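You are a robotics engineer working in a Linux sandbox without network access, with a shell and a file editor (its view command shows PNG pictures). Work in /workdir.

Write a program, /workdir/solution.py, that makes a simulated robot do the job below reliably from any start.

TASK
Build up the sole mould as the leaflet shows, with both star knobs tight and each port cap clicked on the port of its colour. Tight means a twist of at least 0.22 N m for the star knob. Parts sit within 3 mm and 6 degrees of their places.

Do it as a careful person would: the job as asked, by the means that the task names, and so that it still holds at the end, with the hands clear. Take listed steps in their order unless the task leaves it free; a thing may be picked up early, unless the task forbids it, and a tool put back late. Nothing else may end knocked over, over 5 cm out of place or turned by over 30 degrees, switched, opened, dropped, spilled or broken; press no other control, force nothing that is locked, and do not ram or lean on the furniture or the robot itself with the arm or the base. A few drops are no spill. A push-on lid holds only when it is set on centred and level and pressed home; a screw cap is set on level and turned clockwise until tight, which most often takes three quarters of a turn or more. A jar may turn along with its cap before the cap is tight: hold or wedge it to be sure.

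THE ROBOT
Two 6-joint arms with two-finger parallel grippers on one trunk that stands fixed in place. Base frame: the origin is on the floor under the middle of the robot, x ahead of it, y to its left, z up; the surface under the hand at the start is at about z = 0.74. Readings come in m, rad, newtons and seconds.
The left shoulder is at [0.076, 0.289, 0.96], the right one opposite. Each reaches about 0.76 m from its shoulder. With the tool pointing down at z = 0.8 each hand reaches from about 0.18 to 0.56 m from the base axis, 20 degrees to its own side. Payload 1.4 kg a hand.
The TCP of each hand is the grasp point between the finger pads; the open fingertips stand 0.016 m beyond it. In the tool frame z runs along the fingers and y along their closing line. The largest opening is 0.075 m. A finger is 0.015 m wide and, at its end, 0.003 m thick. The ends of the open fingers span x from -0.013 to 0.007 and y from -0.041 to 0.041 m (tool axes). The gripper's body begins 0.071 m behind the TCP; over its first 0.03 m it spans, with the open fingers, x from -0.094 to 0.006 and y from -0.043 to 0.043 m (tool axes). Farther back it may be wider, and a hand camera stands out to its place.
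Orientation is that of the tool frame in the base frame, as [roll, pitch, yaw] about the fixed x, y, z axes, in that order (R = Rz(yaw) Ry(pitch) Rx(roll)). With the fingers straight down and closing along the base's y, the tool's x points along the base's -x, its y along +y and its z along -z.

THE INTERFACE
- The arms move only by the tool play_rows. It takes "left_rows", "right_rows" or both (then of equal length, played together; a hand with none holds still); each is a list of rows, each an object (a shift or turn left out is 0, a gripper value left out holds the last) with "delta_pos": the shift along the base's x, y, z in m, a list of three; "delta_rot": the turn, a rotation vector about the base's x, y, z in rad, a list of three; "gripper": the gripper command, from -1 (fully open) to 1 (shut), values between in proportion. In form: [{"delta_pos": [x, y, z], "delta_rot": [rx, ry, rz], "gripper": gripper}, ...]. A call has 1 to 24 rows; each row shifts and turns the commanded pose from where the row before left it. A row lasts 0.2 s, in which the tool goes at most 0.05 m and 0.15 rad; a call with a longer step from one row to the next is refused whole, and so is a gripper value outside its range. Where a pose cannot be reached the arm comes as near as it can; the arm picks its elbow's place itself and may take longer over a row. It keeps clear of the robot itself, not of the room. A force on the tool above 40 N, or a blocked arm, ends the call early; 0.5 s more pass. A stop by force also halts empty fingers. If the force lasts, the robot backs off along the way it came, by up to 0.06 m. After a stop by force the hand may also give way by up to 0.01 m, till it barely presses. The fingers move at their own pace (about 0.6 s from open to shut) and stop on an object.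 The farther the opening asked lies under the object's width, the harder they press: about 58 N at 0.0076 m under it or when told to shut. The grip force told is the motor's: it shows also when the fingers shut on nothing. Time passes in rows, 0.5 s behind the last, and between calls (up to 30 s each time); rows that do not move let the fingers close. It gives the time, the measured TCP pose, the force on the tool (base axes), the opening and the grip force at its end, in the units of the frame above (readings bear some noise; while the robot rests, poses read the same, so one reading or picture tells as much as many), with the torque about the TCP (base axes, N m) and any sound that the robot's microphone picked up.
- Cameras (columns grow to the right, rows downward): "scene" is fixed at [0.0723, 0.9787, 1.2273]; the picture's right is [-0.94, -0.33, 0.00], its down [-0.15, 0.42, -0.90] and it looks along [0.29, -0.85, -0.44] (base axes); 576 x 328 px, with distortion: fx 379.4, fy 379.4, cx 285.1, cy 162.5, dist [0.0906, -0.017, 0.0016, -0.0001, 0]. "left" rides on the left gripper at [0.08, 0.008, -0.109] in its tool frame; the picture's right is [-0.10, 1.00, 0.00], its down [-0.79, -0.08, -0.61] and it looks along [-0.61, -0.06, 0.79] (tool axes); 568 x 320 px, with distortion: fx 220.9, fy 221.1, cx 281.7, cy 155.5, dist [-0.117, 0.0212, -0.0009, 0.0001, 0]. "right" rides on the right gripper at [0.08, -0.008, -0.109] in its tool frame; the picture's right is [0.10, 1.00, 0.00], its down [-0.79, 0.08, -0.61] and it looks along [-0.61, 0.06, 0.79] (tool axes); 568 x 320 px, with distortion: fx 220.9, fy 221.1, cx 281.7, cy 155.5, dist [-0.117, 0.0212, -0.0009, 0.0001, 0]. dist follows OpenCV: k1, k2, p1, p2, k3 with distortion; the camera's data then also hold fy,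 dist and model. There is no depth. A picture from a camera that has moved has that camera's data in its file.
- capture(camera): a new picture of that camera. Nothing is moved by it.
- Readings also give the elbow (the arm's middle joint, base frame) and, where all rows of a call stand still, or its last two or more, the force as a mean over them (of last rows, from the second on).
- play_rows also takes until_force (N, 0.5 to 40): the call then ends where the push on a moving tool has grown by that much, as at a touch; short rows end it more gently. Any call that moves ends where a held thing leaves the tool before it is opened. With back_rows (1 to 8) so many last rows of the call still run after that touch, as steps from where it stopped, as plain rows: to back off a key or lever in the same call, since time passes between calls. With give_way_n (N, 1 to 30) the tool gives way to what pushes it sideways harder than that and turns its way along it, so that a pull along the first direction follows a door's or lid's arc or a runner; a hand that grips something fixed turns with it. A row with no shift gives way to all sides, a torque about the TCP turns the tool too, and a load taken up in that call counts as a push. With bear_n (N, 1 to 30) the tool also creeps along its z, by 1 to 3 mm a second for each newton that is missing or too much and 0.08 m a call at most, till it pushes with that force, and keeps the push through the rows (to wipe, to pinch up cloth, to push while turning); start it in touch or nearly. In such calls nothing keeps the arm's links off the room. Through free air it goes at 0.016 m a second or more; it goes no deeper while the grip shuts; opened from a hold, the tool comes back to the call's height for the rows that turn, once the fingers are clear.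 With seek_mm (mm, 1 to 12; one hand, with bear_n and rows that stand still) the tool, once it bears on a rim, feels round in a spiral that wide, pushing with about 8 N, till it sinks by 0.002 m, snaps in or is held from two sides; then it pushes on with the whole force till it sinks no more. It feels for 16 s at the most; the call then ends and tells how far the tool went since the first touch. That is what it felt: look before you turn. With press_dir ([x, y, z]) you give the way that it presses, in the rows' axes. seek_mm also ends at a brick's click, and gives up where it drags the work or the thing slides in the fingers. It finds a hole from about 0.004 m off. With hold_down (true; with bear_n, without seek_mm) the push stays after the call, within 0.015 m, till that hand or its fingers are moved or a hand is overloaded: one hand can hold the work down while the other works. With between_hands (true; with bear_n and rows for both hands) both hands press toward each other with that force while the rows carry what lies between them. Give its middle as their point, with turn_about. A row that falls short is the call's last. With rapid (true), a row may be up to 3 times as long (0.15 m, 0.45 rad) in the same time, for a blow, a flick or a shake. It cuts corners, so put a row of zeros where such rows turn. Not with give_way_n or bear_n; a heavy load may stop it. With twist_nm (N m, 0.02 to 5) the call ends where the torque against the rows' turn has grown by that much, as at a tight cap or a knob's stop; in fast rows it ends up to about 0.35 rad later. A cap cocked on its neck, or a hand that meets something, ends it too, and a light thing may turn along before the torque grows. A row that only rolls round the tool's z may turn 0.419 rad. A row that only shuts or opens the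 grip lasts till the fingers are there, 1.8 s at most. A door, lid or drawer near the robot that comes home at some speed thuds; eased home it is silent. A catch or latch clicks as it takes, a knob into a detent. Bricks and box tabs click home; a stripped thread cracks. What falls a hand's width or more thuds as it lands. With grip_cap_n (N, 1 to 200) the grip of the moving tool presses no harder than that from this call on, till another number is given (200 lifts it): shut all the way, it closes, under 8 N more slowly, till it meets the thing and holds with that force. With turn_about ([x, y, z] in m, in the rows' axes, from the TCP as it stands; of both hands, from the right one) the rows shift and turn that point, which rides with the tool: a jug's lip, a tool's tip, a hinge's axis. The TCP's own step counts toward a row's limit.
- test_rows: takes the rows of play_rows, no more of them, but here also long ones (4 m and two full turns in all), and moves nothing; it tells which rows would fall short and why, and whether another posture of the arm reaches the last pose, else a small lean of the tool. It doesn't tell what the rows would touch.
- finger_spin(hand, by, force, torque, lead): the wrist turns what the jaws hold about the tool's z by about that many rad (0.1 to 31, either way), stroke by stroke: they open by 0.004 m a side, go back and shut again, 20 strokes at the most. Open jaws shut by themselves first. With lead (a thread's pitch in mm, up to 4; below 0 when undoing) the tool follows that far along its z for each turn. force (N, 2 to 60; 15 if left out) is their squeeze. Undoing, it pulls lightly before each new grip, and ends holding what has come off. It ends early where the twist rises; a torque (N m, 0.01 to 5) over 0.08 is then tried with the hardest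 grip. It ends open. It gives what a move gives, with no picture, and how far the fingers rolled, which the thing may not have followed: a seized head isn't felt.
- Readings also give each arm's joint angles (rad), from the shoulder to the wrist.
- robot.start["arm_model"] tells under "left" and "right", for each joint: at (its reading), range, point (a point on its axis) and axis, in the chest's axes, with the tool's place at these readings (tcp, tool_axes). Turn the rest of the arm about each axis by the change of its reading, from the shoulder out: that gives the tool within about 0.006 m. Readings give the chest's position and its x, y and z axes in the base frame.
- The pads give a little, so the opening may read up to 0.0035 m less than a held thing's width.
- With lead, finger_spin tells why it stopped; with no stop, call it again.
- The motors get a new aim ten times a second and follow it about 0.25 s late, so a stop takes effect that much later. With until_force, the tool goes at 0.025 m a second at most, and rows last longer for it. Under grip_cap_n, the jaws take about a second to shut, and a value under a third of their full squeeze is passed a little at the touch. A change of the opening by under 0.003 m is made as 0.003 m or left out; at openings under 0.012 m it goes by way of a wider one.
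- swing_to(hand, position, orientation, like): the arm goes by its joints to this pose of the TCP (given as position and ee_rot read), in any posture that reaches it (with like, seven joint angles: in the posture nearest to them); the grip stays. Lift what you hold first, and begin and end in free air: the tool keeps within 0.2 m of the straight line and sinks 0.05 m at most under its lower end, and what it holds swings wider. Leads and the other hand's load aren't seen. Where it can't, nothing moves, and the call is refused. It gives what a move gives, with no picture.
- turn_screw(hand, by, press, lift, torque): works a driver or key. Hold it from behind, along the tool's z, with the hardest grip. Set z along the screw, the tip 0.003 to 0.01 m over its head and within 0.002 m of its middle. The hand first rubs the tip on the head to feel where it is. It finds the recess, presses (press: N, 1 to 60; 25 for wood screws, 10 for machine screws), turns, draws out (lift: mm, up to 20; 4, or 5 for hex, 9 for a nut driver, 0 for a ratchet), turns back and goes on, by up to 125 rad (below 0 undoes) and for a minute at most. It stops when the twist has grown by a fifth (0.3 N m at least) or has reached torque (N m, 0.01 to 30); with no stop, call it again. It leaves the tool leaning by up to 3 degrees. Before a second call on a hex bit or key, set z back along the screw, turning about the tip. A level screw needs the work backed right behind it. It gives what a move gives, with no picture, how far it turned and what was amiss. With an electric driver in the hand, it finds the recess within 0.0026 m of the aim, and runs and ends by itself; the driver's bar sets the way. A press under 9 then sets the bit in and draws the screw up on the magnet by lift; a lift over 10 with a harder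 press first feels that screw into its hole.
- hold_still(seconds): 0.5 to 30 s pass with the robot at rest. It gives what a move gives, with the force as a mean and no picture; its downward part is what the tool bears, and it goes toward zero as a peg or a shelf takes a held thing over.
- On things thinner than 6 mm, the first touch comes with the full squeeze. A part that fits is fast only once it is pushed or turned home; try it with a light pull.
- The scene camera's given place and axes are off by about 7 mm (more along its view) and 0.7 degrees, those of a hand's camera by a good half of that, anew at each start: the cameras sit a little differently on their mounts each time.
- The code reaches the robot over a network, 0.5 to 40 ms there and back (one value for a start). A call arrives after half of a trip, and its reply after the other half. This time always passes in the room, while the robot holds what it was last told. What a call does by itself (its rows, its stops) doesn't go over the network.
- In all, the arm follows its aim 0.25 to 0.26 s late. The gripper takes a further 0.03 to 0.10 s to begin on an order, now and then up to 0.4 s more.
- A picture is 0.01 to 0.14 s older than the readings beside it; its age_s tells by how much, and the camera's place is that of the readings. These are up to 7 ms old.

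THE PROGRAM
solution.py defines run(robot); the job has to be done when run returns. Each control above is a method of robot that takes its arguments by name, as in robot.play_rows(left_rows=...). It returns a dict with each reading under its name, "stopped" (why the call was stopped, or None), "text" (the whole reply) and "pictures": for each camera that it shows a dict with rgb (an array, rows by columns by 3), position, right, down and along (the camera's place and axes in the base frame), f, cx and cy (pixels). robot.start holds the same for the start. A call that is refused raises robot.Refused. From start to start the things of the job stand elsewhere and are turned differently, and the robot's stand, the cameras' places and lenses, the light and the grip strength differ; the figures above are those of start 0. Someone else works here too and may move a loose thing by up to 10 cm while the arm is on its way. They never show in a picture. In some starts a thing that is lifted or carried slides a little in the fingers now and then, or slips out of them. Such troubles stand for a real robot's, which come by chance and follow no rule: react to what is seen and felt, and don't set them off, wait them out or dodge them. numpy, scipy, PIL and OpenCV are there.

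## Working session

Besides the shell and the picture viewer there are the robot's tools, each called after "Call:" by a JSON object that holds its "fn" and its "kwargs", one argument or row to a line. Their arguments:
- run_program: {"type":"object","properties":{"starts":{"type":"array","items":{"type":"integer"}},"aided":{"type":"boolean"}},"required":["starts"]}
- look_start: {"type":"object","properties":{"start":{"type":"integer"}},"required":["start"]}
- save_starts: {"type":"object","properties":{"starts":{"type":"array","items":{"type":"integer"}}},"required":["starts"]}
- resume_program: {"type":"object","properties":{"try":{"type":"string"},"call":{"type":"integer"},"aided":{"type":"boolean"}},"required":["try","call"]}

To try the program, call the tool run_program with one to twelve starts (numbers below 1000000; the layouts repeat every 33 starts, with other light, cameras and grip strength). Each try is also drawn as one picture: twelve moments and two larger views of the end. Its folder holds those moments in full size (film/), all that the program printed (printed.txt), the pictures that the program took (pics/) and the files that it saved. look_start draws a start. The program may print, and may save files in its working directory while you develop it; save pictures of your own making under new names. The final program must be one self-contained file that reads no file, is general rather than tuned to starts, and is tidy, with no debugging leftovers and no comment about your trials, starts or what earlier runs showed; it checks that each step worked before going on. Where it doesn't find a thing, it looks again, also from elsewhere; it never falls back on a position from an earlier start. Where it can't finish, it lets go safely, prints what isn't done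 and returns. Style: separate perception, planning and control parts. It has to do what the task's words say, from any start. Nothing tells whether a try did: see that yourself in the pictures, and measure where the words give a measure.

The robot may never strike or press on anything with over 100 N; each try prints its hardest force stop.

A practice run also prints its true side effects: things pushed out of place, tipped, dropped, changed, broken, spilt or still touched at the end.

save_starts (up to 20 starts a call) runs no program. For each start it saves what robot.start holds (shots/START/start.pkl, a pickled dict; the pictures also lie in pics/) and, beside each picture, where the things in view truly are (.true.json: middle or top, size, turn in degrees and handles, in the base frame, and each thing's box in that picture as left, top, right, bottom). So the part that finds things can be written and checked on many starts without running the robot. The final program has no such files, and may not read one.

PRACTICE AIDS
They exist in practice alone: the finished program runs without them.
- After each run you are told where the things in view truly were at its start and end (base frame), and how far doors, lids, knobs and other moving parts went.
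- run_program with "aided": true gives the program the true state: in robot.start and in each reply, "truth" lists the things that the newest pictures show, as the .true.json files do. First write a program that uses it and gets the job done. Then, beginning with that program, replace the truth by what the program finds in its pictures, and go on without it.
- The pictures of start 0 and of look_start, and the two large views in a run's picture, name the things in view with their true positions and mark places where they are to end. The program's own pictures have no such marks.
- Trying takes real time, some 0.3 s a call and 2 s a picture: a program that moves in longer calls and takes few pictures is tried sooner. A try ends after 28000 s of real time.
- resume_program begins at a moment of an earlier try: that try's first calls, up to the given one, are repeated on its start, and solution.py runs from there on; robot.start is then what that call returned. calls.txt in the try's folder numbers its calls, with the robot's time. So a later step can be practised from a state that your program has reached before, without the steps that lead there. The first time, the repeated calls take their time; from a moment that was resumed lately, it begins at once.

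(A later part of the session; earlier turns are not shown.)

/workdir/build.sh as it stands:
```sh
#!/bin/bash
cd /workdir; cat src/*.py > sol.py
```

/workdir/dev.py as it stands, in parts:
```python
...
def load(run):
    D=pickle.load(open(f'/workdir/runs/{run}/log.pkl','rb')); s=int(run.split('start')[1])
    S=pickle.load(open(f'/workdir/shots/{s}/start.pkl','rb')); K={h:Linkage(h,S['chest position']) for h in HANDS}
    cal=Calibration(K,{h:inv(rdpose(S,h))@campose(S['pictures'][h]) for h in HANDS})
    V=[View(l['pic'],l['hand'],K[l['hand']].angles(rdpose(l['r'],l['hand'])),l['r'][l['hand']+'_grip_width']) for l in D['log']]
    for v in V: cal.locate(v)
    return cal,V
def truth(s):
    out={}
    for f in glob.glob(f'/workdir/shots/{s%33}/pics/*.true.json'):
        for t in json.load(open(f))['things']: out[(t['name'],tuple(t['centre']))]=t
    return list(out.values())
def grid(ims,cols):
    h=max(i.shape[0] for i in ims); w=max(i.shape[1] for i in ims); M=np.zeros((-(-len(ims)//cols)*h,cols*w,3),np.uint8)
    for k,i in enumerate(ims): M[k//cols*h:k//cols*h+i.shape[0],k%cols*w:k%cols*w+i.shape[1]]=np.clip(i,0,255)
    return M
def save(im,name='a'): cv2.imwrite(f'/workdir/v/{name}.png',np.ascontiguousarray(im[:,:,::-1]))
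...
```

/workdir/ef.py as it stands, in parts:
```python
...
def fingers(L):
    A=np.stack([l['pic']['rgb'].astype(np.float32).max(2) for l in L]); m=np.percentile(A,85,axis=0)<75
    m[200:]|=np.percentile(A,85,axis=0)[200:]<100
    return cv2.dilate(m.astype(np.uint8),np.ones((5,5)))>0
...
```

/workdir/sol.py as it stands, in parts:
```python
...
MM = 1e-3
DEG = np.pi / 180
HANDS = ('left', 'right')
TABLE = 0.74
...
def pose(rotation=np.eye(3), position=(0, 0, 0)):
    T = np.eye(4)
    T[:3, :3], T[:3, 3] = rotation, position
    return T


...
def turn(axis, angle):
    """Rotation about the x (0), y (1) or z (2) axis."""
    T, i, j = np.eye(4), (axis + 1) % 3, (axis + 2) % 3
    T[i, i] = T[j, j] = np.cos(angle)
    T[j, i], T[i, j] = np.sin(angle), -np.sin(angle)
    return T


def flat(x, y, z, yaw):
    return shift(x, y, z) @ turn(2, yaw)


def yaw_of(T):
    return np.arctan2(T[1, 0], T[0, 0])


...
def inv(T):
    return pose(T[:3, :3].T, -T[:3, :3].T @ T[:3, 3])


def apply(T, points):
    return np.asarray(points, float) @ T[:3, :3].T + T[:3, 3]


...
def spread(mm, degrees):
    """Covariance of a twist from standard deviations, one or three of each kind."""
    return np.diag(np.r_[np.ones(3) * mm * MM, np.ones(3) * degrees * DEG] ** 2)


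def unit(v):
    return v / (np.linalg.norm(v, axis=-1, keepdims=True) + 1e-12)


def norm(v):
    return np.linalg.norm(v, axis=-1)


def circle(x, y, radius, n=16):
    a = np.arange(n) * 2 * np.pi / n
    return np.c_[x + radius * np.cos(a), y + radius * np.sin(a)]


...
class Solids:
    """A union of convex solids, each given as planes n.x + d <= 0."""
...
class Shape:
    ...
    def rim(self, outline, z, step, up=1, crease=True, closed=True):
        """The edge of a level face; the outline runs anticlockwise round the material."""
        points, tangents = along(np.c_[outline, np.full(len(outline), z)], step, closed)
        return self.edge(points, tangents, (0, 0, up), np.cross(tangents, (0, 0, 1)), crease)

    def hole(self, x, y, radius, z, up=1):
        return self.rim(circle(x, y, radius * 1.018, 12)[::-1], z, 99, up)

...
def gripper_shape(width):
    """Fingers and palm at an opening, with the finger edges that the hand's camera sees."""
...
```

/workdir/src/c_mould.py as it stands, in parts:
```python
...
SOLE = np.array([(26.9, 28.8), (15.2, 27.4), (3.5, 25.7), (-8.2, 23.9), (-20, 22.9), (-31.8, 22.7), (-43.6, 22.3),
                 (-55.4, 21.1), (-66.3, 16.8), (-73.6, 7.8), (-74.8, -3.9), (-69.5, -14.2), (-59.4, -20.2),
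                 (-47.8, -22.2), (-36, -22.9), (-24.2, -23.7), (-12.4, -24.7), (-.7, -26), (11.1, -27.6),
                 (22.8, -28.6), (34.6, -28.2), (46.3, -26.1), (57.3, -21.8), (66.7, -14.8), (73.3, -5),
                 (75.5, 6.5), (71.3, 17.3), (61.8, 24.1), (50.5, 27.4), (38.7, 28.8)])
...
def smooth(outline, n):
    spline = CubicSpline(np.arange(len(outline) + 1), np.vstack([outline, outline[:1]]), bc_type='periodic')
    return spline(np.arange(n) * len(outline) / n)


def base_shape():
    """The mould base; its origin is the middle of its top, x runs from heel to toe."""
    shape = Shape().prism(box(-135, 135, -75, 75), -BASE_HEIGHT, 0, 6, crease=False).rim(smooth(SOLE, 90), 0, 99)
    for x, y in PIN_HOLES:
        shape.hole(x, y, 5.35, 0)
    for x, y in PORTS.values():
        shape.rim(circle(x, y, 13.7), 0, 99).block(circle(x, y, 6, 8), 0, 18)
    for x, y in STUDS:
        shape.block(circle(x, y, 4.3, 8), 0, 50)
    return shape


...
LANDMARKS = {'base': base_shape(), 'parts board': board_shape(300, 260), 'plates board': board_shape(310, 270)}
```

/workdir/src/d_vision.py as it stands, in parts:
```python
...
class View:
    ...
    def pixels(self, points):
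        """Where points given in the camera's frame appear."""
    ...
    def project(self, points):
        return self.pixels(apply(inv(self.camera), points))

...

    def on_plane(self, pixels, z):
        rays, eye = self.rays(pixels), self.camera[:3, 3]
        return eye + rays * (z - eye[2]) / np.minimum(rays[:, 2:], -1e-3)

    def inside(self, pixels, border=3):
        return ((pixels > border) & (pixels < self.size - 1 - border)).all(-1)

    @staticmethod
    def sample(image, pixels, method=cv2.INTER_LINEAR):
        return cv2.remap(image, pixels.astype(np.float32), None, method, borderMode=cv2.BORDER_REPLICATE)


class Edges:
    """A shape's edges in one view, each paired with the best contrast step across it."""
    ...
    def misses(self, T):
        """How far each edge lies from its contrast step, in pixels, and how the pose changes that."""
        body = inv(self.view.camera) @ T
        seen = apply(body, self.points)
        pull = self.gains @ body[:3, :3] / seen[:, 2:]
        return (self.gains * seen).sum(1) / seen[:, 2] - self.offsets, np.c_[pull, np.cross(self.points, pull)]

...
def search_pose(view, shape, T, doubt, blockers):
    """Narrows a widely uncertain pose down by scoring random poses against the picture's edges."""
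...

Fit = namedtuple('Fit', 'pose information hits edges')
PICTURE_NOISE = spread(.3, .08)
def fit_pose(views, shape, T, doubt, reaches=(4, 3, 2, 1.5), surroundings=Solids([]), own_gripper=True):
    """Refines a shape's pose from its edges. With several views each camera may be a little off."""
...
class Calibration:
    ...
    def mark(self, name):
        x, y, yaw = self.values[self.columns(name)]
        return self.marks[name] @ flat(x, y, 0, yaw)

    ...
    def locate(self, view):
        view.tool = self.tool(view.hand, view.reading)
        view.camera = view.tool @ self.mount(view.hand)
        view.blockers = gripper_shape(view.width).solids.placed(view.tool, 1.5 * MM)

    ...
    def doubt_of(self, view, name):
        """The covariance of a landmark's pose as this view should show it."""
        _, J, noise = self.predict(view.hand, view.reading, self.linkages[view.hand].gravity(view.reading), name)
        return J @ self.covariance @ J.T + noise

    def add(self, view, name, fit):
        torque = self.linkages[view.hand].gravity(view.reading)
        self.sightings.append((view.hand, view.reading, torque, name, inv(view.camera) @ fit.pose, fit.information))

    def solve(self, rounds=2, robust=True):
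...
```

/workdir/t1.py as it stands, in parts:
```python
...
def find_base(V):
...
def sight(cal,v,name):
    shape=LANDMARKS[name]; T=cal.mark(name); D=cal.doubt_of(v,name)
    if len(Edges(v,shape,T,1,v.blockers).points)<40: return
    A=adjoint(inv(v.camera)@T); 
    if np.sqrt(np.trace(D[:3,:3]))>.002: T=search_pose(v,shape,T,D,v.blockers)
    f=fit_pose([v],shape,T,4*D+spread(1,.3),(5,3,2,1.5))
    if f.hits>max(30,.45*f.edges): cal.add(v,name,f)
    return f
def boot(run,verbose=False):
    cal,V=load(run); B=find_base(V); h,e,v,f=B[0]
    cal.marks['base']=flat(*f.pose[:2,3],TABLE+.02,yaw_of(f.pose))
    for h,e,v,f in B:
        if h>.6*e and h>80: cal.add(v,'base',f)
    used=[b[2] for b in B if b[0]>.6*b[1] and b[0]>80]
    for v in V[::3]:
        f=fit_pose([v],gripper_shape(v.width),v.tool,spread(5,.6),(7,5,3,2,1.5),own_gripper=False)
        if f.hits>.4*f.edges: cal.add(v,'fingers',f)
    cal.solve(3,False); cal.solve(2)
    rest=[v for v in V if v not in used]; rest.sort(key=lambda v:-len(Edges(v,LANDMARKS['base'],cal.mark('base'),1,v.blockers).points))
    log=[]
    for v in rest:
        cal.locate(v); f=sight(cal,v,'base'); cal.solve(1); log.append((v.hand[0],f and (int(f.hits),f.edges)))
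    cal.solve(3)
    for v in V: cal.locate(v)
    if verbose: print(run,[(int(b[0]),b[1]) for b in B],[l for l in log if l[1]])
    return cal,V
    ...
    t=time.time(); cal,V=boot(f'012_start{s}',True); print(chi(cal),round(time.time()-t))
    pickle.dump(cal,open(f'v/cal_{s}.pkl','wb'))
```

View /workdir/v/a.png

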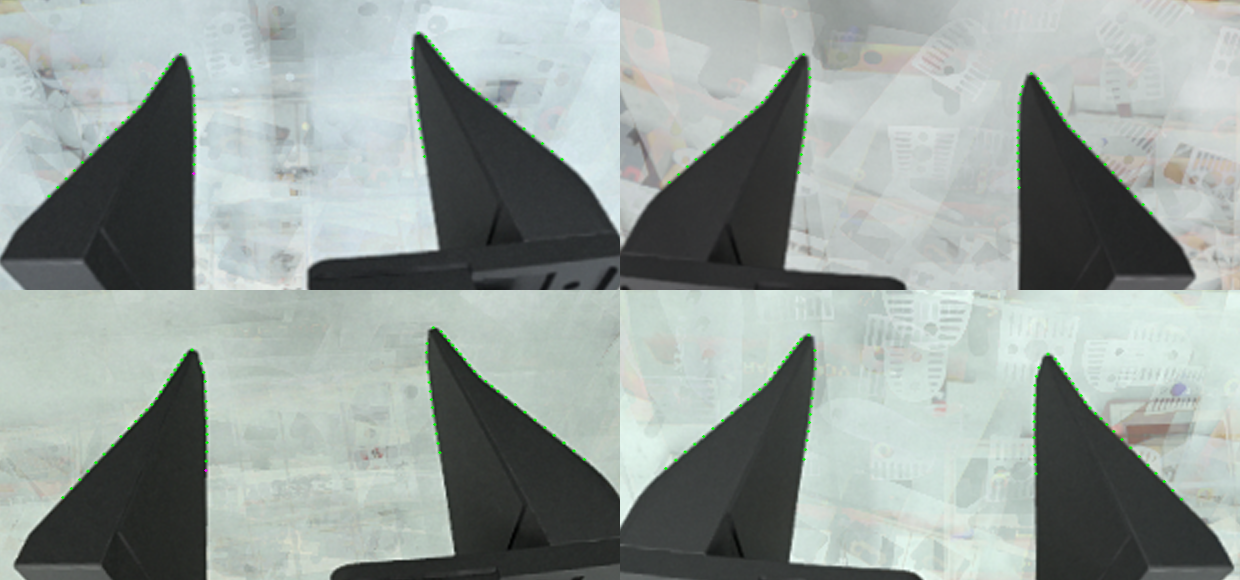

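```bash
cd /workdir; python - <<'E'
s=open('t1.py').read()
a=s.index("    for v in V[::3]:"); b=s.index("    cal.solve(3,False)")
s=s[:a]+s[b:]
s=s.replace("cal,V=load(run); B=find_base(V)","cal,V=load(run); fingers(cal,V); B=find_base(V)")
s=s.replace("def boot(","""def fingers(cal,V):
    import copy
    for h in HANDS:
        W=[v for v in V if v.hand==h]
        m=copy.copy(W[0]); m.rgb=np.percentile([w.rgb for w in W],80,axis=0).astype(np.uint8); m.light=(m.rgb.astype(np.float32)/255)**2.2
        sh=gripper_shape(m.width); D=cal.doubt_of(m,'fingers')
        f=fit_pose([m],sh,search_pose(m,sh,m.tool,D,Solids([])),D,(4,3,2,1.5),own_gripper=False); cal.add(m,'fingers',f)
    cal.solve(2,False)
    for v in V: cal.locate(v)
def rectify(v,x0,x1,y0,y1,z,res,T=np.eye(4)):
    xs=np.arange(x0,x1,res)+res/2; ys=np.arange(y1,y0,-res)-res/2
    X=apply(T,np.stack(list(np.meshgrid(xs,ys))+[np.full((len(ys),len(xs)),z)],-1)); Xc=apply(inv(v.camera),X); uv=v.pixels(Xc)
    m=np.zeros(v.rgb.shape[:2],np.uint8)
    for c in gripper_shape(v.width).corners: cv2.fillConvexPoly(m,cv2.convexHull(v.project(apply(v.tool,c)).astype(np.int32)),1)
    m=cv2.dilate(m,np.ones((7,7)))
    ok=v.inside(uv,1)&(Xc[...,2]>.03)&(v.sample(m,uv,cv2.INTER_NEAREST)==0)
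    d=v.camera[:3,3]-X; w=ok*(d@T[:3,2]/norm(d))**3/norm(d)**2
    return v.sample(v.rgb,uv,cv2.INTER_CUBIC).astype(np.float32),w
def mosaic(V,*a,p=3,**k):
    R=[rectify(v,*a,**k) for v in V]; return sum(i*w[...,None]**p for i,w in R)/(sum(w**p for i,w in R)[...,None]+1e-9)
def median(V,*a,**k):
    R=[rectify(v,*a,**k) for v in V]; W=np.array([w for i,w in R]); A=np.array([i for i,w in R]); A[W<=.15*W.max(0)]=np.nan
    import warnings; warnings.simplefilter('ignore'); return np.nan_to_num(np.nanmedian(A,0))
def boot(""").replace("if h>.6*e and h>80","if h>.8*e and h>80").replace("b[0]>.6*b[1]","b[0]>.8*b[1]").replace("max(30,.45*f.edges)","max(30,.6*f.edges)")
s=s.replace("pickle.dump(cal,","pickle.dump((cal,V),")
open('t1.py','w').write(s)
E
python t1.py 2 6 17 23 26 29 31 32 | grep -v 012_; python - <<'E'
from t1 import *
ims=[]
for s in (2,6,17,23,26,29,31,32):
    cal,V=pickle.load(open(f'v/cal_{s}.pkl','rb')); ims.append(median(V,.1,.9,-.45,.85,.745,.002))
save(grid(ims,4))
E
```

```text
lfi3 rfi3 rba18 lba51 lba3 lba8 lba6 lba2 rba6 rba2 rba10 lba3 lba17 rba19 lba5 lba7 lba7 rba21 rba4 rba4 rba3 rba6 rba9 lba1 lba22 3
lfi2 rfi1 rba3 rba2 rba6 rba42 lba4 rba6 lba92 rba6 lba17 lba2 lba13 rba5 rba7 lba8 lba13 rba25 lba3 lba13 rba1 lba7 lba2 lba10 lba8 lba1 rba8 2
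lfi1 rfi1 lba7 lba2 rba1996 rba1 lba42 rba18 lba8 lba2 lba12 rba5 lba6 rba4 lba15 rba61 lba6 lba7 rba3 rba3 lba9 rba11 lba10 rba28 lba3 lba2 rba16 rba1 3
lfi1 rfi3 rba23 rba110 lba56 rba8 rba10 lba3 lba11 lba8 rba18 lba6 rba7 lba7 rba7 rba43 lba7 rba3 rba4 lba2 lba0 lba2 rba1 lba9 lba2 lba2 rba2 lba7 3
lfi3 rfi1 rba55 lba28 rba2 rba2 lba43 lba1 rba27 lba20 lba4 rba5 lba12 lba4 rba1 lba5 lba2 rba2 lba6 rba3 lba4 rba6 lba12 lba5 lba5 rba1 2
lfi1 rfi4 rba17 lba5 lba9 lba3 rba9 lba8 rba2 rba4 lba7 lba4 rba2 rba7 rba12 lba36 lba5 rba49 lba3 lba4 lba2 rba6 lba3 lba3 3
lfi1 rfi0 lba2 lba2 lba11 rba21 lba6 lba3 lba10 rba31 rba3 lba18 lba3 rba3 rba2 lba5 rba4 rba5 lba13 lba1 rba9 rba4 lba8 lba25 rba6 lba7 2
lfi2 rfi1 lba11 lba6 rba51 lba5 rba2 lba4 rba3 rba4 lba5 lba9 rba9 lba12 lba43 rba2 rba2 rba5 lba3 lba7 lba6 rba3 rba9 rba1 lba1 lba8 lba20 3
```

View /workdir/v/a.png

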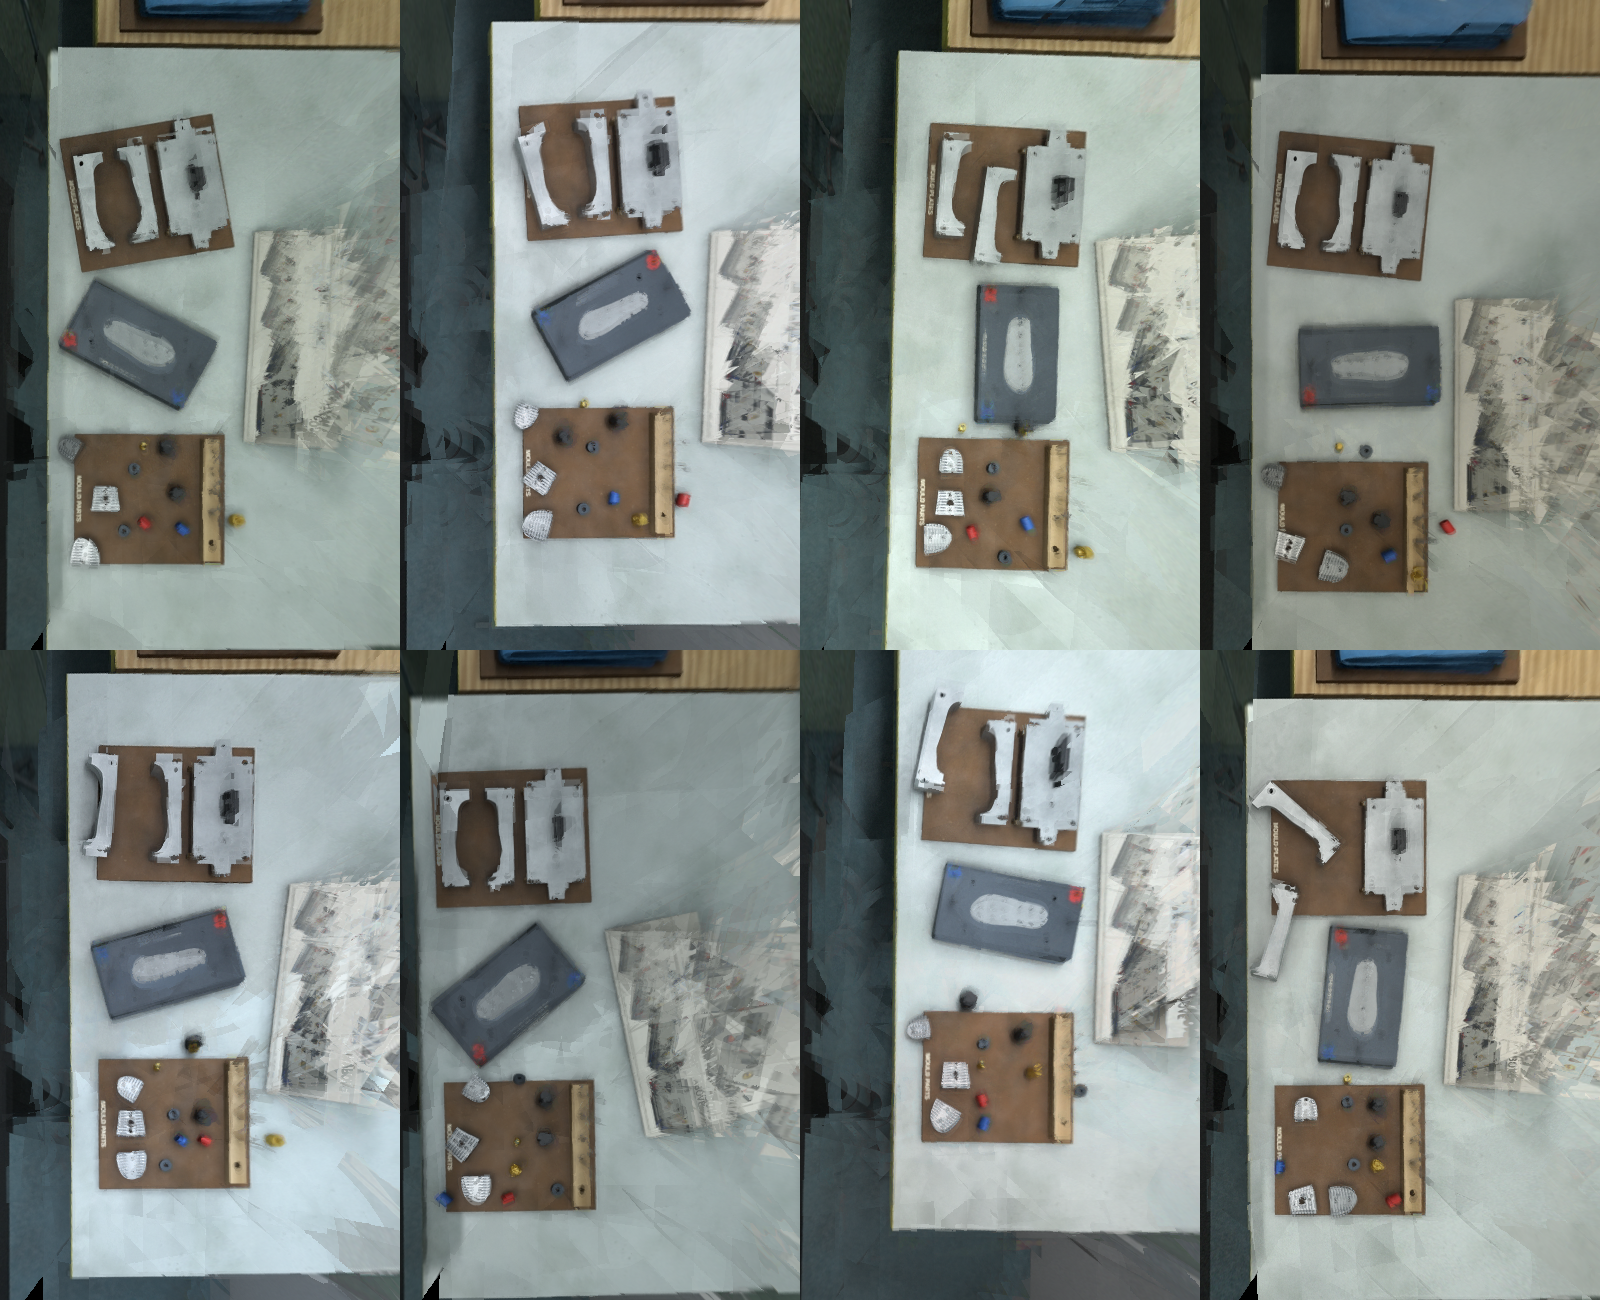

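```bash
cd /workdir; cat > t2.py <<'E'
from t1 import *
def regress(instances,shape,label,reach=2.5,maxd=.4,fitz=True,surround=None):
    """instances: (views,T). per group: outward offset and z offset in mm"""
    G={}
    for V,T in instances:
        for v in V:
            e=Edges(v,shape,T,reach,v.blockers+(surround or Solids([])))
            if not len(e.points): continue
            miss,J=e.misses(T); d=norm(apply(inv(v.camera)@T,e.points))
            for p,m,j,s,dd in zip(e.points,miss,J,e.strength,d):
                if s>4 and dd<maxd:
                    l=label(p*1e3)
                    if l is not None: G.setdefault(l[0],[]).append([m]+[j[:3]@np.array(x,float)*1e-3 for x in l[1]])
    for k in sorted(G):
        A=np.array(G[k]); x=np.zeros(A.shape[1]-1)
        for sc in (2,1,.5,.3,.3,.3):
            r=A[:,0]+A[:,1:]@x; w=1/(1+(r/sc)**2)**2; H=A[:,1:].T@(w[:,None]*A[:,1:])+1e-3*np.eye(len(x)); x=x-np.linalg.solve(H,A[:,1:].T@(w*r))
        print(k,len(A),np.round(x,2).tolist(),'sd',np.round(np.sqrt(np.diag(np.linalg.inv(H)))*.3,2).tolist(),'med',np.median(abs(r)).round(2))
def boards(V):
    M=median(V,.1,.8,-.45,.8,.748,.002); r,g,b=np.moveaxis(M,2,0); m=((r>1.2*g)&(r>1.5*b)&(r>35)).astype(np.uint8)
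    m=cv2.morphologyEx(m,cv2.MORPH_CLOSE,np.ones((3,3))); out=[]
    for c in cv2.findContours(m,cv2.RETR_EXTERNAL,cv2.CHAIN_APPROX_NONE)[0]:
        (cx,cy),(w,h),a=cv2.minAreaRect(c)
        if w<h: w,h,a=h,w,a+90
        if 120<h<150 and 135<w<170: out.append(flat(.1+(cx+.5)*.002,.8-(cy+.5)*.002,.748,-((a+90)%180-90)*DEG))
    return sorted(out,key=lambda T:T[1,3])
if __name__=='__main__':
  I={'parts board':[],'plates board':[]}; IB=[]
  for s in (2,6,17,23,26,29,31,32):
    cal,V=pickle.load(open(f'v/cal_{s}.pkl','rb')); B=boards(V)
    for v in V:
        f=fit_pose([v],LANDMARKS['base'],cal.mark('base'),spread(2,1),(3,2,1.5))
        if f.hits>150: IB.append(([v],f.pose))
    for n,T in zip(I,B):
        f=fit_pose(V,LANDMARKS[n],T,spread(np.array([5,5,.01]),np.array([.01,.01,3])),(6,4,3,2)); I[n].append((V,f.pose)); print(s,n,f.hits,f.edges,f.pose[:3,3]*1e3,round(yaw_of(f.pose)/DEG,2))
  for n in I:
    w,d=np.vstack(LANDMARKS[n].corners).max(0)[:2]*1e3
    def lab(p):
        k=0 if abs(abs(p[0])-w)<.01 else 1; o=np.eye(3)[k]*np.sign(p[k]); return ('xy'[k]+'+-'[int(p[k]<0)]+('top' if p[2]>-1 else 'bot'),[o,(0,0,1)])
    regress(I[n],LANDMARKS[n],lab,4)
  def lab(p):
    if abs(abs(p[0])-135)<.01 or abs(abs(p[1])-75)<.01:
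        k=0 if abs(abs(p[0])-135)<.01 else 1; o=np.eye(3)[k]*np.sign(p[k]); return ('xy'[k]+'+-'[int(p[k]<0)]+('top' if p[2]>-1 else 'bot'),[o,(0,0,1)])
    for c in PIN_HOLES+list(PORTS.values()):
        if norm(p[:2]-c)<15: return (str(c),[(*unit(p[:2]-c),0),(1,0,0),(0,1,0),(0,0,1)])
    return ('sole',[(*unit(p[:2]-(np.clip(p[0],-50,50),0)),0),(1,0,0),(0,1,0),(0,0,1)])
  regress(IB,LANDMARKS['base'],lab,2)
E
python t2.py
```

```text
6 parts board 1433 1941 [496.5 -95.8 748. ] 0.23
23 parts board 912 1419 [ 405.  -203.2  748. ] -0.21
32 parts board 1102 1513 [ 399. -150.  748.] 0.2
32 plates board 1098 1510 [396.8 454.3 748. ] 0.17
x+top 501 [0.7, -1.2] sd [0.13, 0.18] med 0.35
x-bot 229 [-0.11, -1.55] sd [0.1, 0.42] med 0.4
x-top 296 [-0.01, -4.5] sd [0.05, 0.17] med 0.42
y+bot 304 [-0.94, -2.58] sd [0.08, 0.18] med 0.53
y+top 644 [-0.17, -2.88] sd [0.06, 0.12] med 0.72
y-bot 41 [0.29, -0.68] sd [0.37, 1.11] med 0.08
y-top 491 [0.5, -2.1] sd [0.06, 0.15] med 0.6
x+top 147 [2.28, -4.22] sd [0.33, 0.55] med 0.15
x-bot 65 [-0.2, 6.61] sd [0.09, 0.9] med 0.14
x-top 78 [-0.27, -5.93] sd [0.08, 0.29] med 0.15
y+top 66 [12.6, -48.9] sd [0.82, 2.83] med 0.33
y-bot 127 [1.21, 2.37] sd [0.11, 0.3] med 0.3
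y-top 173 [-0.16, -1.34] sd [0.1, 0.23] med 0.38
(-118, -56) 701 [-0.17, 0.01, -0.03, 0.22] sd [0.02, 0.03, 0.03, 0.05] med 0.09
(-80, -42) 667 [0.02, 0.03, -0.07, -0.25] sd [0.02, 0.03, 0.03, 0.04] med 0.08
(-80, 42) 580 [0.0, 0.03, -0.05, -0.17] sd [0.02, 0.03, 0.03, 0.04] med 0.07
(118, -56) 875 [-0.19, -0.01, -0.04, 0.27] sd [0.02, 0.02, 0.02, 0.04] med 0.11
(80, -42) 793 [0.04, 0.02, -0.06, -0.27] sd [0.02, 0.02, 0.02, 0.04] med 0.08
(80, 42) 766 [0.02, 0.0, -0.04, -0.18] sd [0.02, 0.03, 0.03, 0.04] med 0.08
sole 5944 [-0.02, -0.02, 0.03, 0.13] sd [0.01, 0.01, 0.01, 0.01] med 0.05
x+bot 648 [0.01, -0.05] sd [0.03, 0.08] med 0.07
x+top 625 [0.05, -0.24] sd [0.03, 0.07] med 0.07
x-bot 317 [0.03, -0.01] sd [0.04, 0.13] med 0.07
x-top 547 [0.03, -0.15] sd [0.04, 0.08] med 0.06
y+bot 733 [0.01, -0.05] sd [0.04, 0.1] med 0.07
y+top 1535 [0.05, -0.09] sd [0.03, 0.04] med 0.06
y-bot 1883 [0.04, -0.12] sd [0.02, 0.05] med 0.07
y-top 848 [0.06, -0.15] sd [0.03, 0.07] med 0.05
```

```bash
cd /workdir; python - <<'E'
from t1 import *
ims=[]
for s in (2,6,17,23,26,29,31,32):
    cal,V=pickle.load(open(f'v/cal_{s}.pkl','rb')); M=median(V,.1,.8,-.45,.8,.748,.002); pickle.dump(M,open(f'v/mos_{s}.pkl','wb'))
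    g=M.mean(2); w=np.median(M[(g>np.percentile(g,55))],0); N=M/w
    pin=[t for t in truth(s) if t['name']=='guide pin'][0]['centre']; c=int((pin[0]-.115-.1)/.002); r=int((.8-pin[1]+.1)/.002); b=[t for t in truth(s) if t['name']=='mould base'][0]['centre']
    cb=int((b[0]-.1)/.002); rb=int((.8-b[1])/.002)
    print(s,w,np.median(N[r-50:r+50,c-50:c+40].reshape(-1,3),0)*100,np.median(N[r-50:r+50,c+53:c+62].reshape(-1,3),0)*100,np.median(N[rb-35:rb+35,cb-35:cb+35].reshape(-1,3),0)*100)
cal,V=pickle.load(open(f'v/cal_32.pkl','rb'))
save(np.vstack([cv2.resize(V[k].rgb[:150,100:470],None,fx=4,fy=4,interpolation=cv2.INTER_CUBIC) for k in (17,20)]))
E
```

```text
2 [158.  172.5 166. ] [58.9 44.9 36.1] [99.4 82.6 64.5] [53.2 55.7 60.8]
6 [191.  203.5 206. ] [60.7 46.2 36.4] [97.9 82.1 65.5] [49.7 52.3 57.5]
17 [192.5 207.  197.5] [62.9 47.8 38.5] [94.  78.3 60.8] [48.3 51.2 56.2]
23 [149. 156. 147.] [57.  42.9 33.2] [92.6 76.  57.8] [50.3 52.6 57.1]
26 [182.  195.  198.5] [63.5 49.7 41.3] [98.9 84.1 68. ] [49.2 52.3 58.4]
29 [148.  159.5 158.5] [61.5 47.6 38.2] [84.8 69.7 54.3] [54.1 56.4 61.5]
31 [196.  206.  206.5] [63.3 47.6 37.3] [100.3  84.   66.8] [53.3 57.8 64.4]
32 [186. 195. 188.] [56.5 43.1 34.6] [94.1 79.5 63.3] [53.  55.4 61.7]
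```

View /workdir/v/a.png

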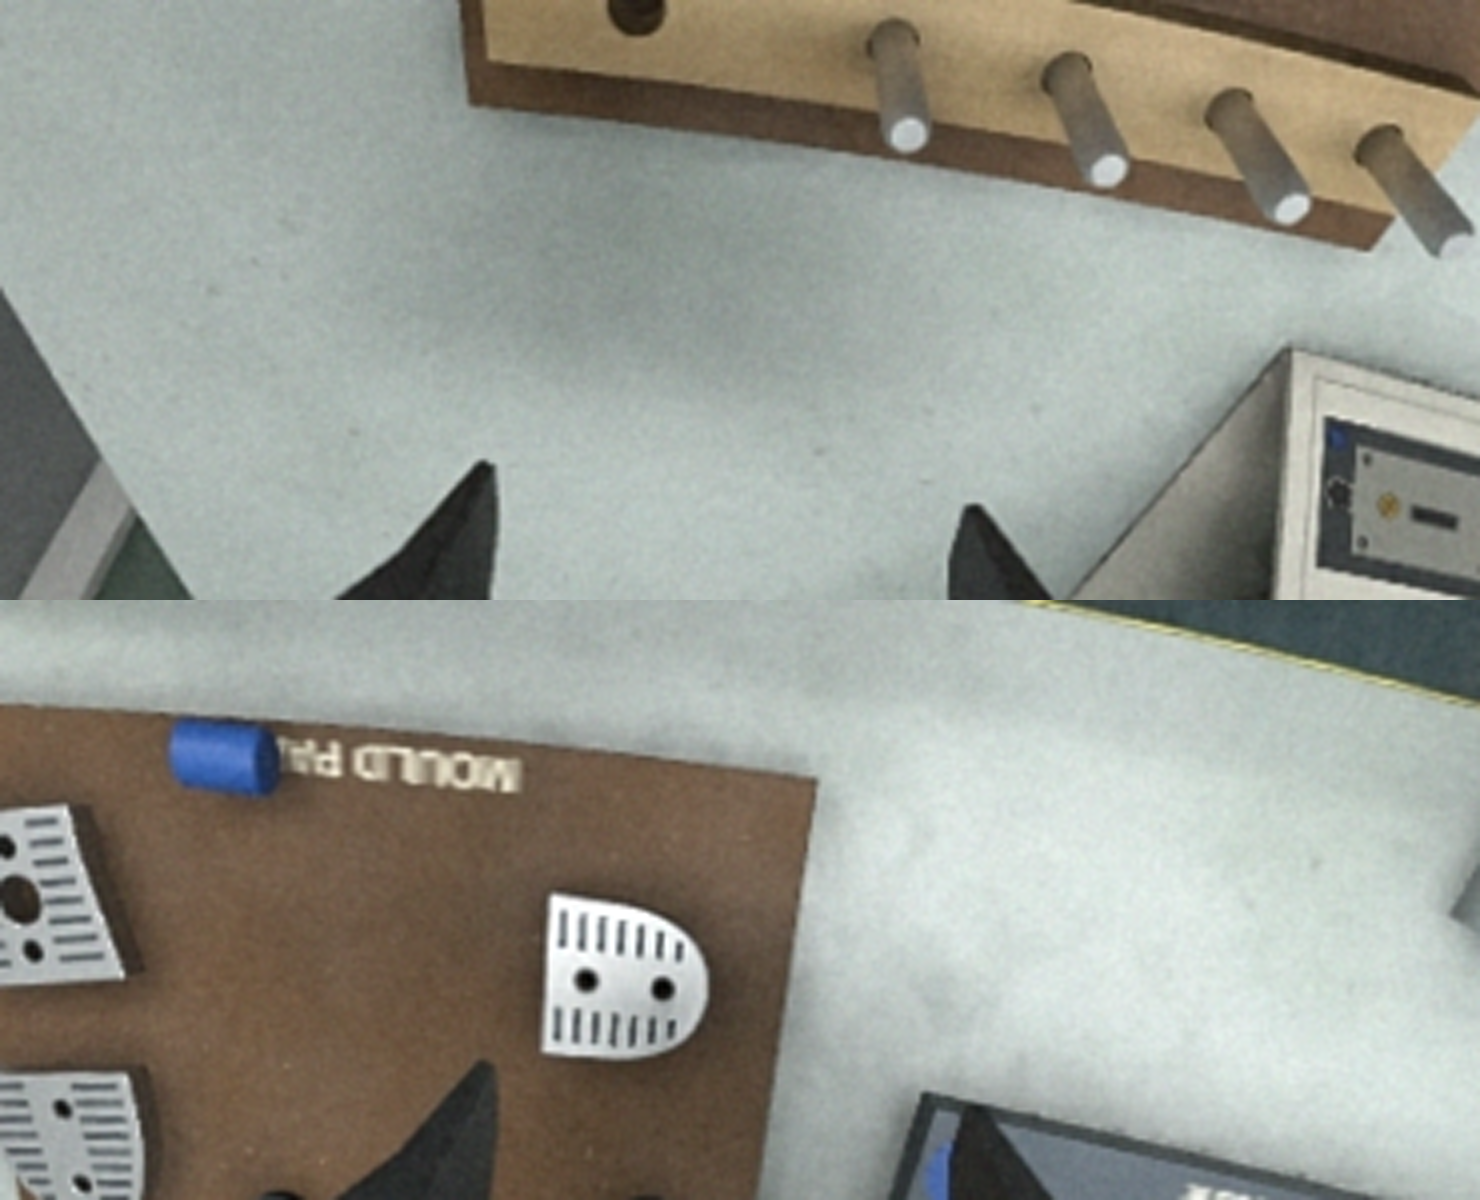

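```bash
cd /workdir; python - <<'E'
s=open('src/c_mould.py').read()
s=s.replace(".rim(smooth(SOLE, 90), 0, 99)",".rim(smooth(SOLE, 90), .3, 99)").replace("circle(x, y, 13.7), 0, 99)","circle(x, y, 13.67), .45, 99)").replace("shape.hole(x, y, 5.35, 0)","shape.hole(x, y, 5.37, 0)")
open('src/c_mould.py','w').write(s)
s=open('src/d_vision.py').read()
s=s.replace('''    @staticmethod
    def sample(''','''    def gripper_mask(self):
        mask = np.zeros(self.rgb.shape[:2], np.uint8)
        for corners in gripper_shape(self.width).corners:
            cv2.fillConvexPoly(mask, cv2.convexHull(self.project(apply(self.tool, corners)).astype(np.int32)), 1)
        return cv2.dilate(mask, np.ones((7, 7)))

    def look_at(self, points):
        """The colours at a grid of level points, and how well each is seen (0: not at all)."""
        pixels, away = self.project(points), self.camera[:3, 3] - points
        free = self.inside(pixels, 1) & (self.sample(self.gripper_mask(), pixels, cv2.INTER_NEAREST) == 0)
        free &= -away @ self.camera[:3, 2] > .4 * norm(away)
        return self.sample(self.rgb, pixels).astype(np.float32), free * away[..., 2] ** 3 / norm(away) ** 5

    @staticmethod
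    def sample(''')
s=s.replace('''Fit = namedtuple(''','''class TopView:
    """A level plane as seen from straight above, merged from several views. The table is white."""

    def __init__(self, views, region, z, step):
        x0, x1, y0, y1 = region
        self.corner, self.step = np.array([x0, y0, z]), step
        self.points = np.dstack(np.meshgrid(np.arange(x0, x1, step), np.arange(y0, y1, step), z))
        colours, quality = (np.array(a) for a in zip(*(v.look_at(self.points) for v in views)))
        colours /= np.array([v.white for v in views], np.float32)[:, None, None]
        used = quality > .3 * quality.max(0)
        colours[~used] = np.inf
        middle = np.maximum(used.sum(0) - 1, 0) // 2
        self.seen = used.any(0)
        self.colour = np.take_along_axis(np.sort(colours, 0), middle[None, ..., None], 0)[0]
        self.colour[~self.seen] = 1

    def match(self, channels, template, yaws):
        """Best score and its yaw at each place. template(yaw) gives points and their channel weights."""
        best, best_yaw = np.full(self.seen.shape, -np.inf), np.zeros(self.seen.shape)
        for yaw in yaws:
            points, weights = template(yaw)
            cells = np.round(points[:, :2] / self.step).astype(int)
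            half = abs(cells).max(0)
            kernel = np.zeros((2 * half[1] + 1, 2 * half[0] + 1, weights.shape[1]), np.float32)
            np.add.at(kernel, tuple((cells + half).T[::-1]), weights)
            score = sum(cv2.filter2D(np.float32(channels[..., k]), -1, kernel[..., k], borderType=cv2.BORDER_CONSTANT)
                        for k in range(weights.shape[1]))
            best_yaw[score > best], best = yaw, np.maximum(best, score)
        return best, best_yaw

    def peaks(self, score, yaw, count, apart):
        """The best few matches as (score, pose)."""
        found, score = [], score.copy()
        for _ in range(count):
            cell = np.unravel_index(score.argmax(), score.shape)
            found.append((score[cell], flat(*self.points[cell], yaw[cell])))
            score[norm(self.points - self.points[cell]) < apart] = -np.inf
        return found


Fit = namedtuple(''')
open('src/d_vision.py','w').write(s)
E
./build.sh; cat > t3.py <<'E'
from t2 import *
def whites(V):
    for h in HANDS:
        C=[]
        for v in V:
            if v.hand!=h: continue
            c,q=v.look_at(np.dstack(np.meshgrid(np.arange(.25,.65,.01),np.arange(-.35,.6,.01),TABLE))); c=c[q>0]
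            c=c[c[:,1]>=np.percentile(c[:,1],70)]; C.append(np.median(c,0))
        for v in V:
            if v.hand==h: v.white=np.median(C,0)
    return np.array(C)
def find_boards(V):
    top=TopView(V,(.1,.8,-.45,.8),TABLE+.008,.004); r,g,b=np.moveaxis(top.colour,2,0)
    warm=(r>1.3*b)&(r>1.1*g); ch=np.dstack([warm,warm&(r>.75)]); out=[]
    for w,d,rack in((300,260,1),(310,270,0)):
        P=np.dstack(np.meshgrid(np.arange(-w/2-14,w/2+15,4),np.arange(-d/2-14,d/2+15,4),0)).reshape(-1,3)
        ins=(abs(P[:,0])<w/2)&(abs(P[:,1])<d/2); W=np.c_[np.where(ins,1,-2),rack*4*(abs(P[:,0]-122)<15)*ins]
        sc,yaw=top.match(ch,lambda a:(apply(turn(2,a),P*MM),W),np.arange(-90,270 if rack else 90,2)*DEG)
        s,T=top.peaks(sc,yaw,1,.1)[0]; out.append(T); X=apply(inv(T),top.points); ch[(abs(X[...,0])<.17)&(abs(X[...,1])<.15)]=0
    return out
if __name__=='__main__':
  I={'parts board':[],'plates board':[]}
  for s in (2,6,17,23,26,29,31,32):
    cal,V=boot(f'012_start{s}'); C=whites(V); t=time.time(); B=find_boards(V)
    if s==2: print(C[:,1],time.time()-t)
    for n,T in zip(I,B):
        f=fit_pose(V,LANDMARKS[n],T,spread(np.array([5,5,.01]),np.array([.01,.01,3])),(8,6,4,3,2)); cal.marks[n]=flat(*f.pose[:2,3],TABLE+.008,yaw_of(f.pose)); print(s,n,f.hits,f.edges,T[:3,3]*1e3,round(yaw_of(T)/DEG),f.pose[:3,3]*1e3,round(yaw_of(f.pose)/DEG,2))
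    cal.solve(1)
    for rep in range(2):
        cal.sightings=cal.sightings[:2]
        for v in V:
            for n in LANDMARKS:
                f=fit_pose([v],LANDMARKS[n],cal.mark(n),spread(2,.5),(5,3,2,1.5))
                if f.hits>max(20,.4*f.edges): cal.add(v,n,f)
        cal.solve(3)
        for v in V: cal.locate(v)
    c=[int(x[3:]) for x in chi(cal).split()]; print('  chi',len(c),np.percentile(c,[50,80,95]))
    for n in I: I[n].append((V,cal.mark(n)))
    pickle.dump((cal,V),open(f'v/cal_{s}.pkl','wb'))
  for n in I:
    w,d=np.vstack(LANDMARKS[n].corners).max(0)[:2]*1e3
    def lab(p):
        k=0 if abs(abs(p[0])-w)<.01 else 1; o=np.eye(3)[k]*np.sign(p[k]); return ('xy'[k]+'+-'[int(p[k]<0)]+('top' if p[2]>-1 else 'bot'),[o,(0,0,1)])
    regress(I[n],LANDMARKS[n],lab,3)
E
python t3.py
```

```text
[182. 202. 195. 190. 185. 200. 188. 196. 175. 185. 167. 174. 184.] 2.1590232849121094
2 parts board 1128 1505 [ 400. -150.  748.] 0 [ 398.1 -148.1  748. ] -0.18
2 plates board 1206 1388 [392. 466. 748.] 10 [393.4 463.8 748. ] 9.54
  chi 68 [ 7.  15.6 28.3]
6 parts board 1464 1943 [500. -94. 748.] 0 [496.7 -95.8 748. ] 0.26
6 plates board 1207 1637 [500. 514. 748.] 4 [502.  512.9 748. ] 3.61
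  chi 74 [ 6.  18.  43.8]
17 parts board 1340 1717 [ 488. -158.  748.] -2 [ 484.6 -158.1  748. ] -1.35
17 plates board 1276 1677 [504. 462. 748.] -4 [508.9 460.8 748. ] -3.55
  chi 70 [ 7.5 14.2 48.5]
23 parts board 1001 1420 [ 404. -202.  748.] 0 [ 405.6 -203.9  748. ] -0.17
23 plates board 1437 1698 [400. 438. 748.] -6 [400.7 438.  748. ] -5.66
  chi 71 [ 7. 17. 45.]
26 parts board 1430 1748 [448. -98. 748.] 0 [447.4 -97.1 748. ] 0.45
26 plates board 1056 1399 [452. 522. 748.] -2 [451.  522.4 748. ] -1.08
  chi 71 [ 6.  16.  27.5]
29 parts board 1125 1521 [ 340. -142.  748.] 2 [ 340.2 -142.   748. ] 1.07
29 plates board 1109 1279 [324. 474. 748.] 2 [322.7 474.6 748. ] 2.15
  chi 65 [ 7.  12.  21.8]
31 parts board 1774 2130 [500.  -6. 748.] 0 [495.2  -5.  748. ] -0.72
31 plates board 947 1305 [504. 594. 748.] -4 [506.3 593.6 748. ] -4.2
  chi 69 [ 7.  15.4 32.8]
32 parts board 1106 1512 [ 400. -150.  748.] 0 [ 398.8 -150.   748. ] 0.2
32 plates board 1145 1508 [396. 454. 748.] 0 [396.7 454.5 748. ] 0.14
  chi 69 [ 9.  15.4 27. ]
x+top 1368 [-0.01, 0.08] sd [0.07, 0.1] med 0.32
x-bot 682 [0.33, 0.01] sd [0.06, 0.25] med 0.34
x-top 832 [0.42, -1.94] sd [0.04, 0.12] med 0.42
y+bot 773 [-0.15, -2.1] sd [0.05, 0.12] med 0.4
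y+top 1784 [0.42, -1.68] sd [0.03, 0.07] med 0.45
y-bot 186 [-0.19, -1.05] sd [0.16, 0.5] med 0.18
y-top 1341 [0.62, -0.77] sd [0.03, 0.08] med 0.44
x+top 875 [0.17, -0.12] sd [0.09, 0.13] med 0.31
x-bot 706 [-0.45, -1.51] sd [0.05, 0.22] med 0.43
x-top 404 [-0.02, -0.49] sd [0.04, 0.14] med 0.29
y+top 527 [0.3, -1.88] sd [0.08, 0.19] med 0.61
y-bot 1021 [0.17, 0.41] sd [0.04, 0.09] med 0.28
y-top 1150 [0.06, -1.37] sd [0.03, 0.08] med 0.34
```

```bash
cd /workdir; cat > t4.py <<'E'
from t3 import *
def full(run):
    cal,V=boot(run); whites(V); B=find_boards(V)
    for n,T in zip(('parts board','plates board'),B):
        f=fit_pose(V,LANDMARKS[n],T,spread(np.array([5,5,.01]),np.array([.01,.01,3])),(8,6,4,3,2)); cal.marks[n]=flat(*f.pose[:2,3],TABLE+.008,yaw_of(f.pose))
    for rep in range(3):
        cal.sightings=cal.sightings[:2]
        for v in V:
            for n in LANDMARKS:
                f=fit_pose([v],LANDMARKS[n],cal.mark(n),spread(2,.5),(5,3,2,1.5))
                if f.hits>max(20,.4*f.edges): cal.add(v,n,f)
        cal.solve(3)
        for v in V: cal.locate(v)
    return cal,V
def things(s,cal):
    tr=truth(s); b=[t for t in tr if t['name']=='mould base'][0]; G=cal.mark('base')@inv(flat(*b['centre'][:2],.76,b['yaw']*DEG))
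    return [(t['name'],G@flat(*t['centre'][:2],t['foot_top_z'][0],t['yaw']*DEG),t) for t in tr]
def get(k): return pickle.load(open(f'v/cal_{k}.pkl','rb'))
if __name__=='__main__':
    for run,k in(('007_start0',0),('008_start5',5),('008_start15',15),('008_start18',18)):
        cal,V=full(run); pickle.dump((cal,V),open(f'v/cal_{k}.pkl','wb'))
        c=[int(x[3:]) for x in chi(cal).split()]; print('  chi',len(c),np.percentile(c,[50,80,95]))
E
python t4.py; python - <<'E'
from t4 import *
cal,V=get(0); ims=[]
for n,T,t in things(0,cal):
    if 'insert' in n:
        W=sorted(V,key=lambda v:-rectify(v,-.03,.03,-.03,.03,.012,.004,T)[1].sum())[:3]
        for v in W: ims.append(rectify(v,-.035,.035,-.035,.035,.012,.00016,T)[0])
save(grid(ims,3))
E
```

```text
  chi 99 [ 7.  13.  30.1]
  chi 148 [10.  19.6 51. ]
  chi 155 [ 9.  16.  35.6]
  chi 152 [ 9. 15. 28.]
```

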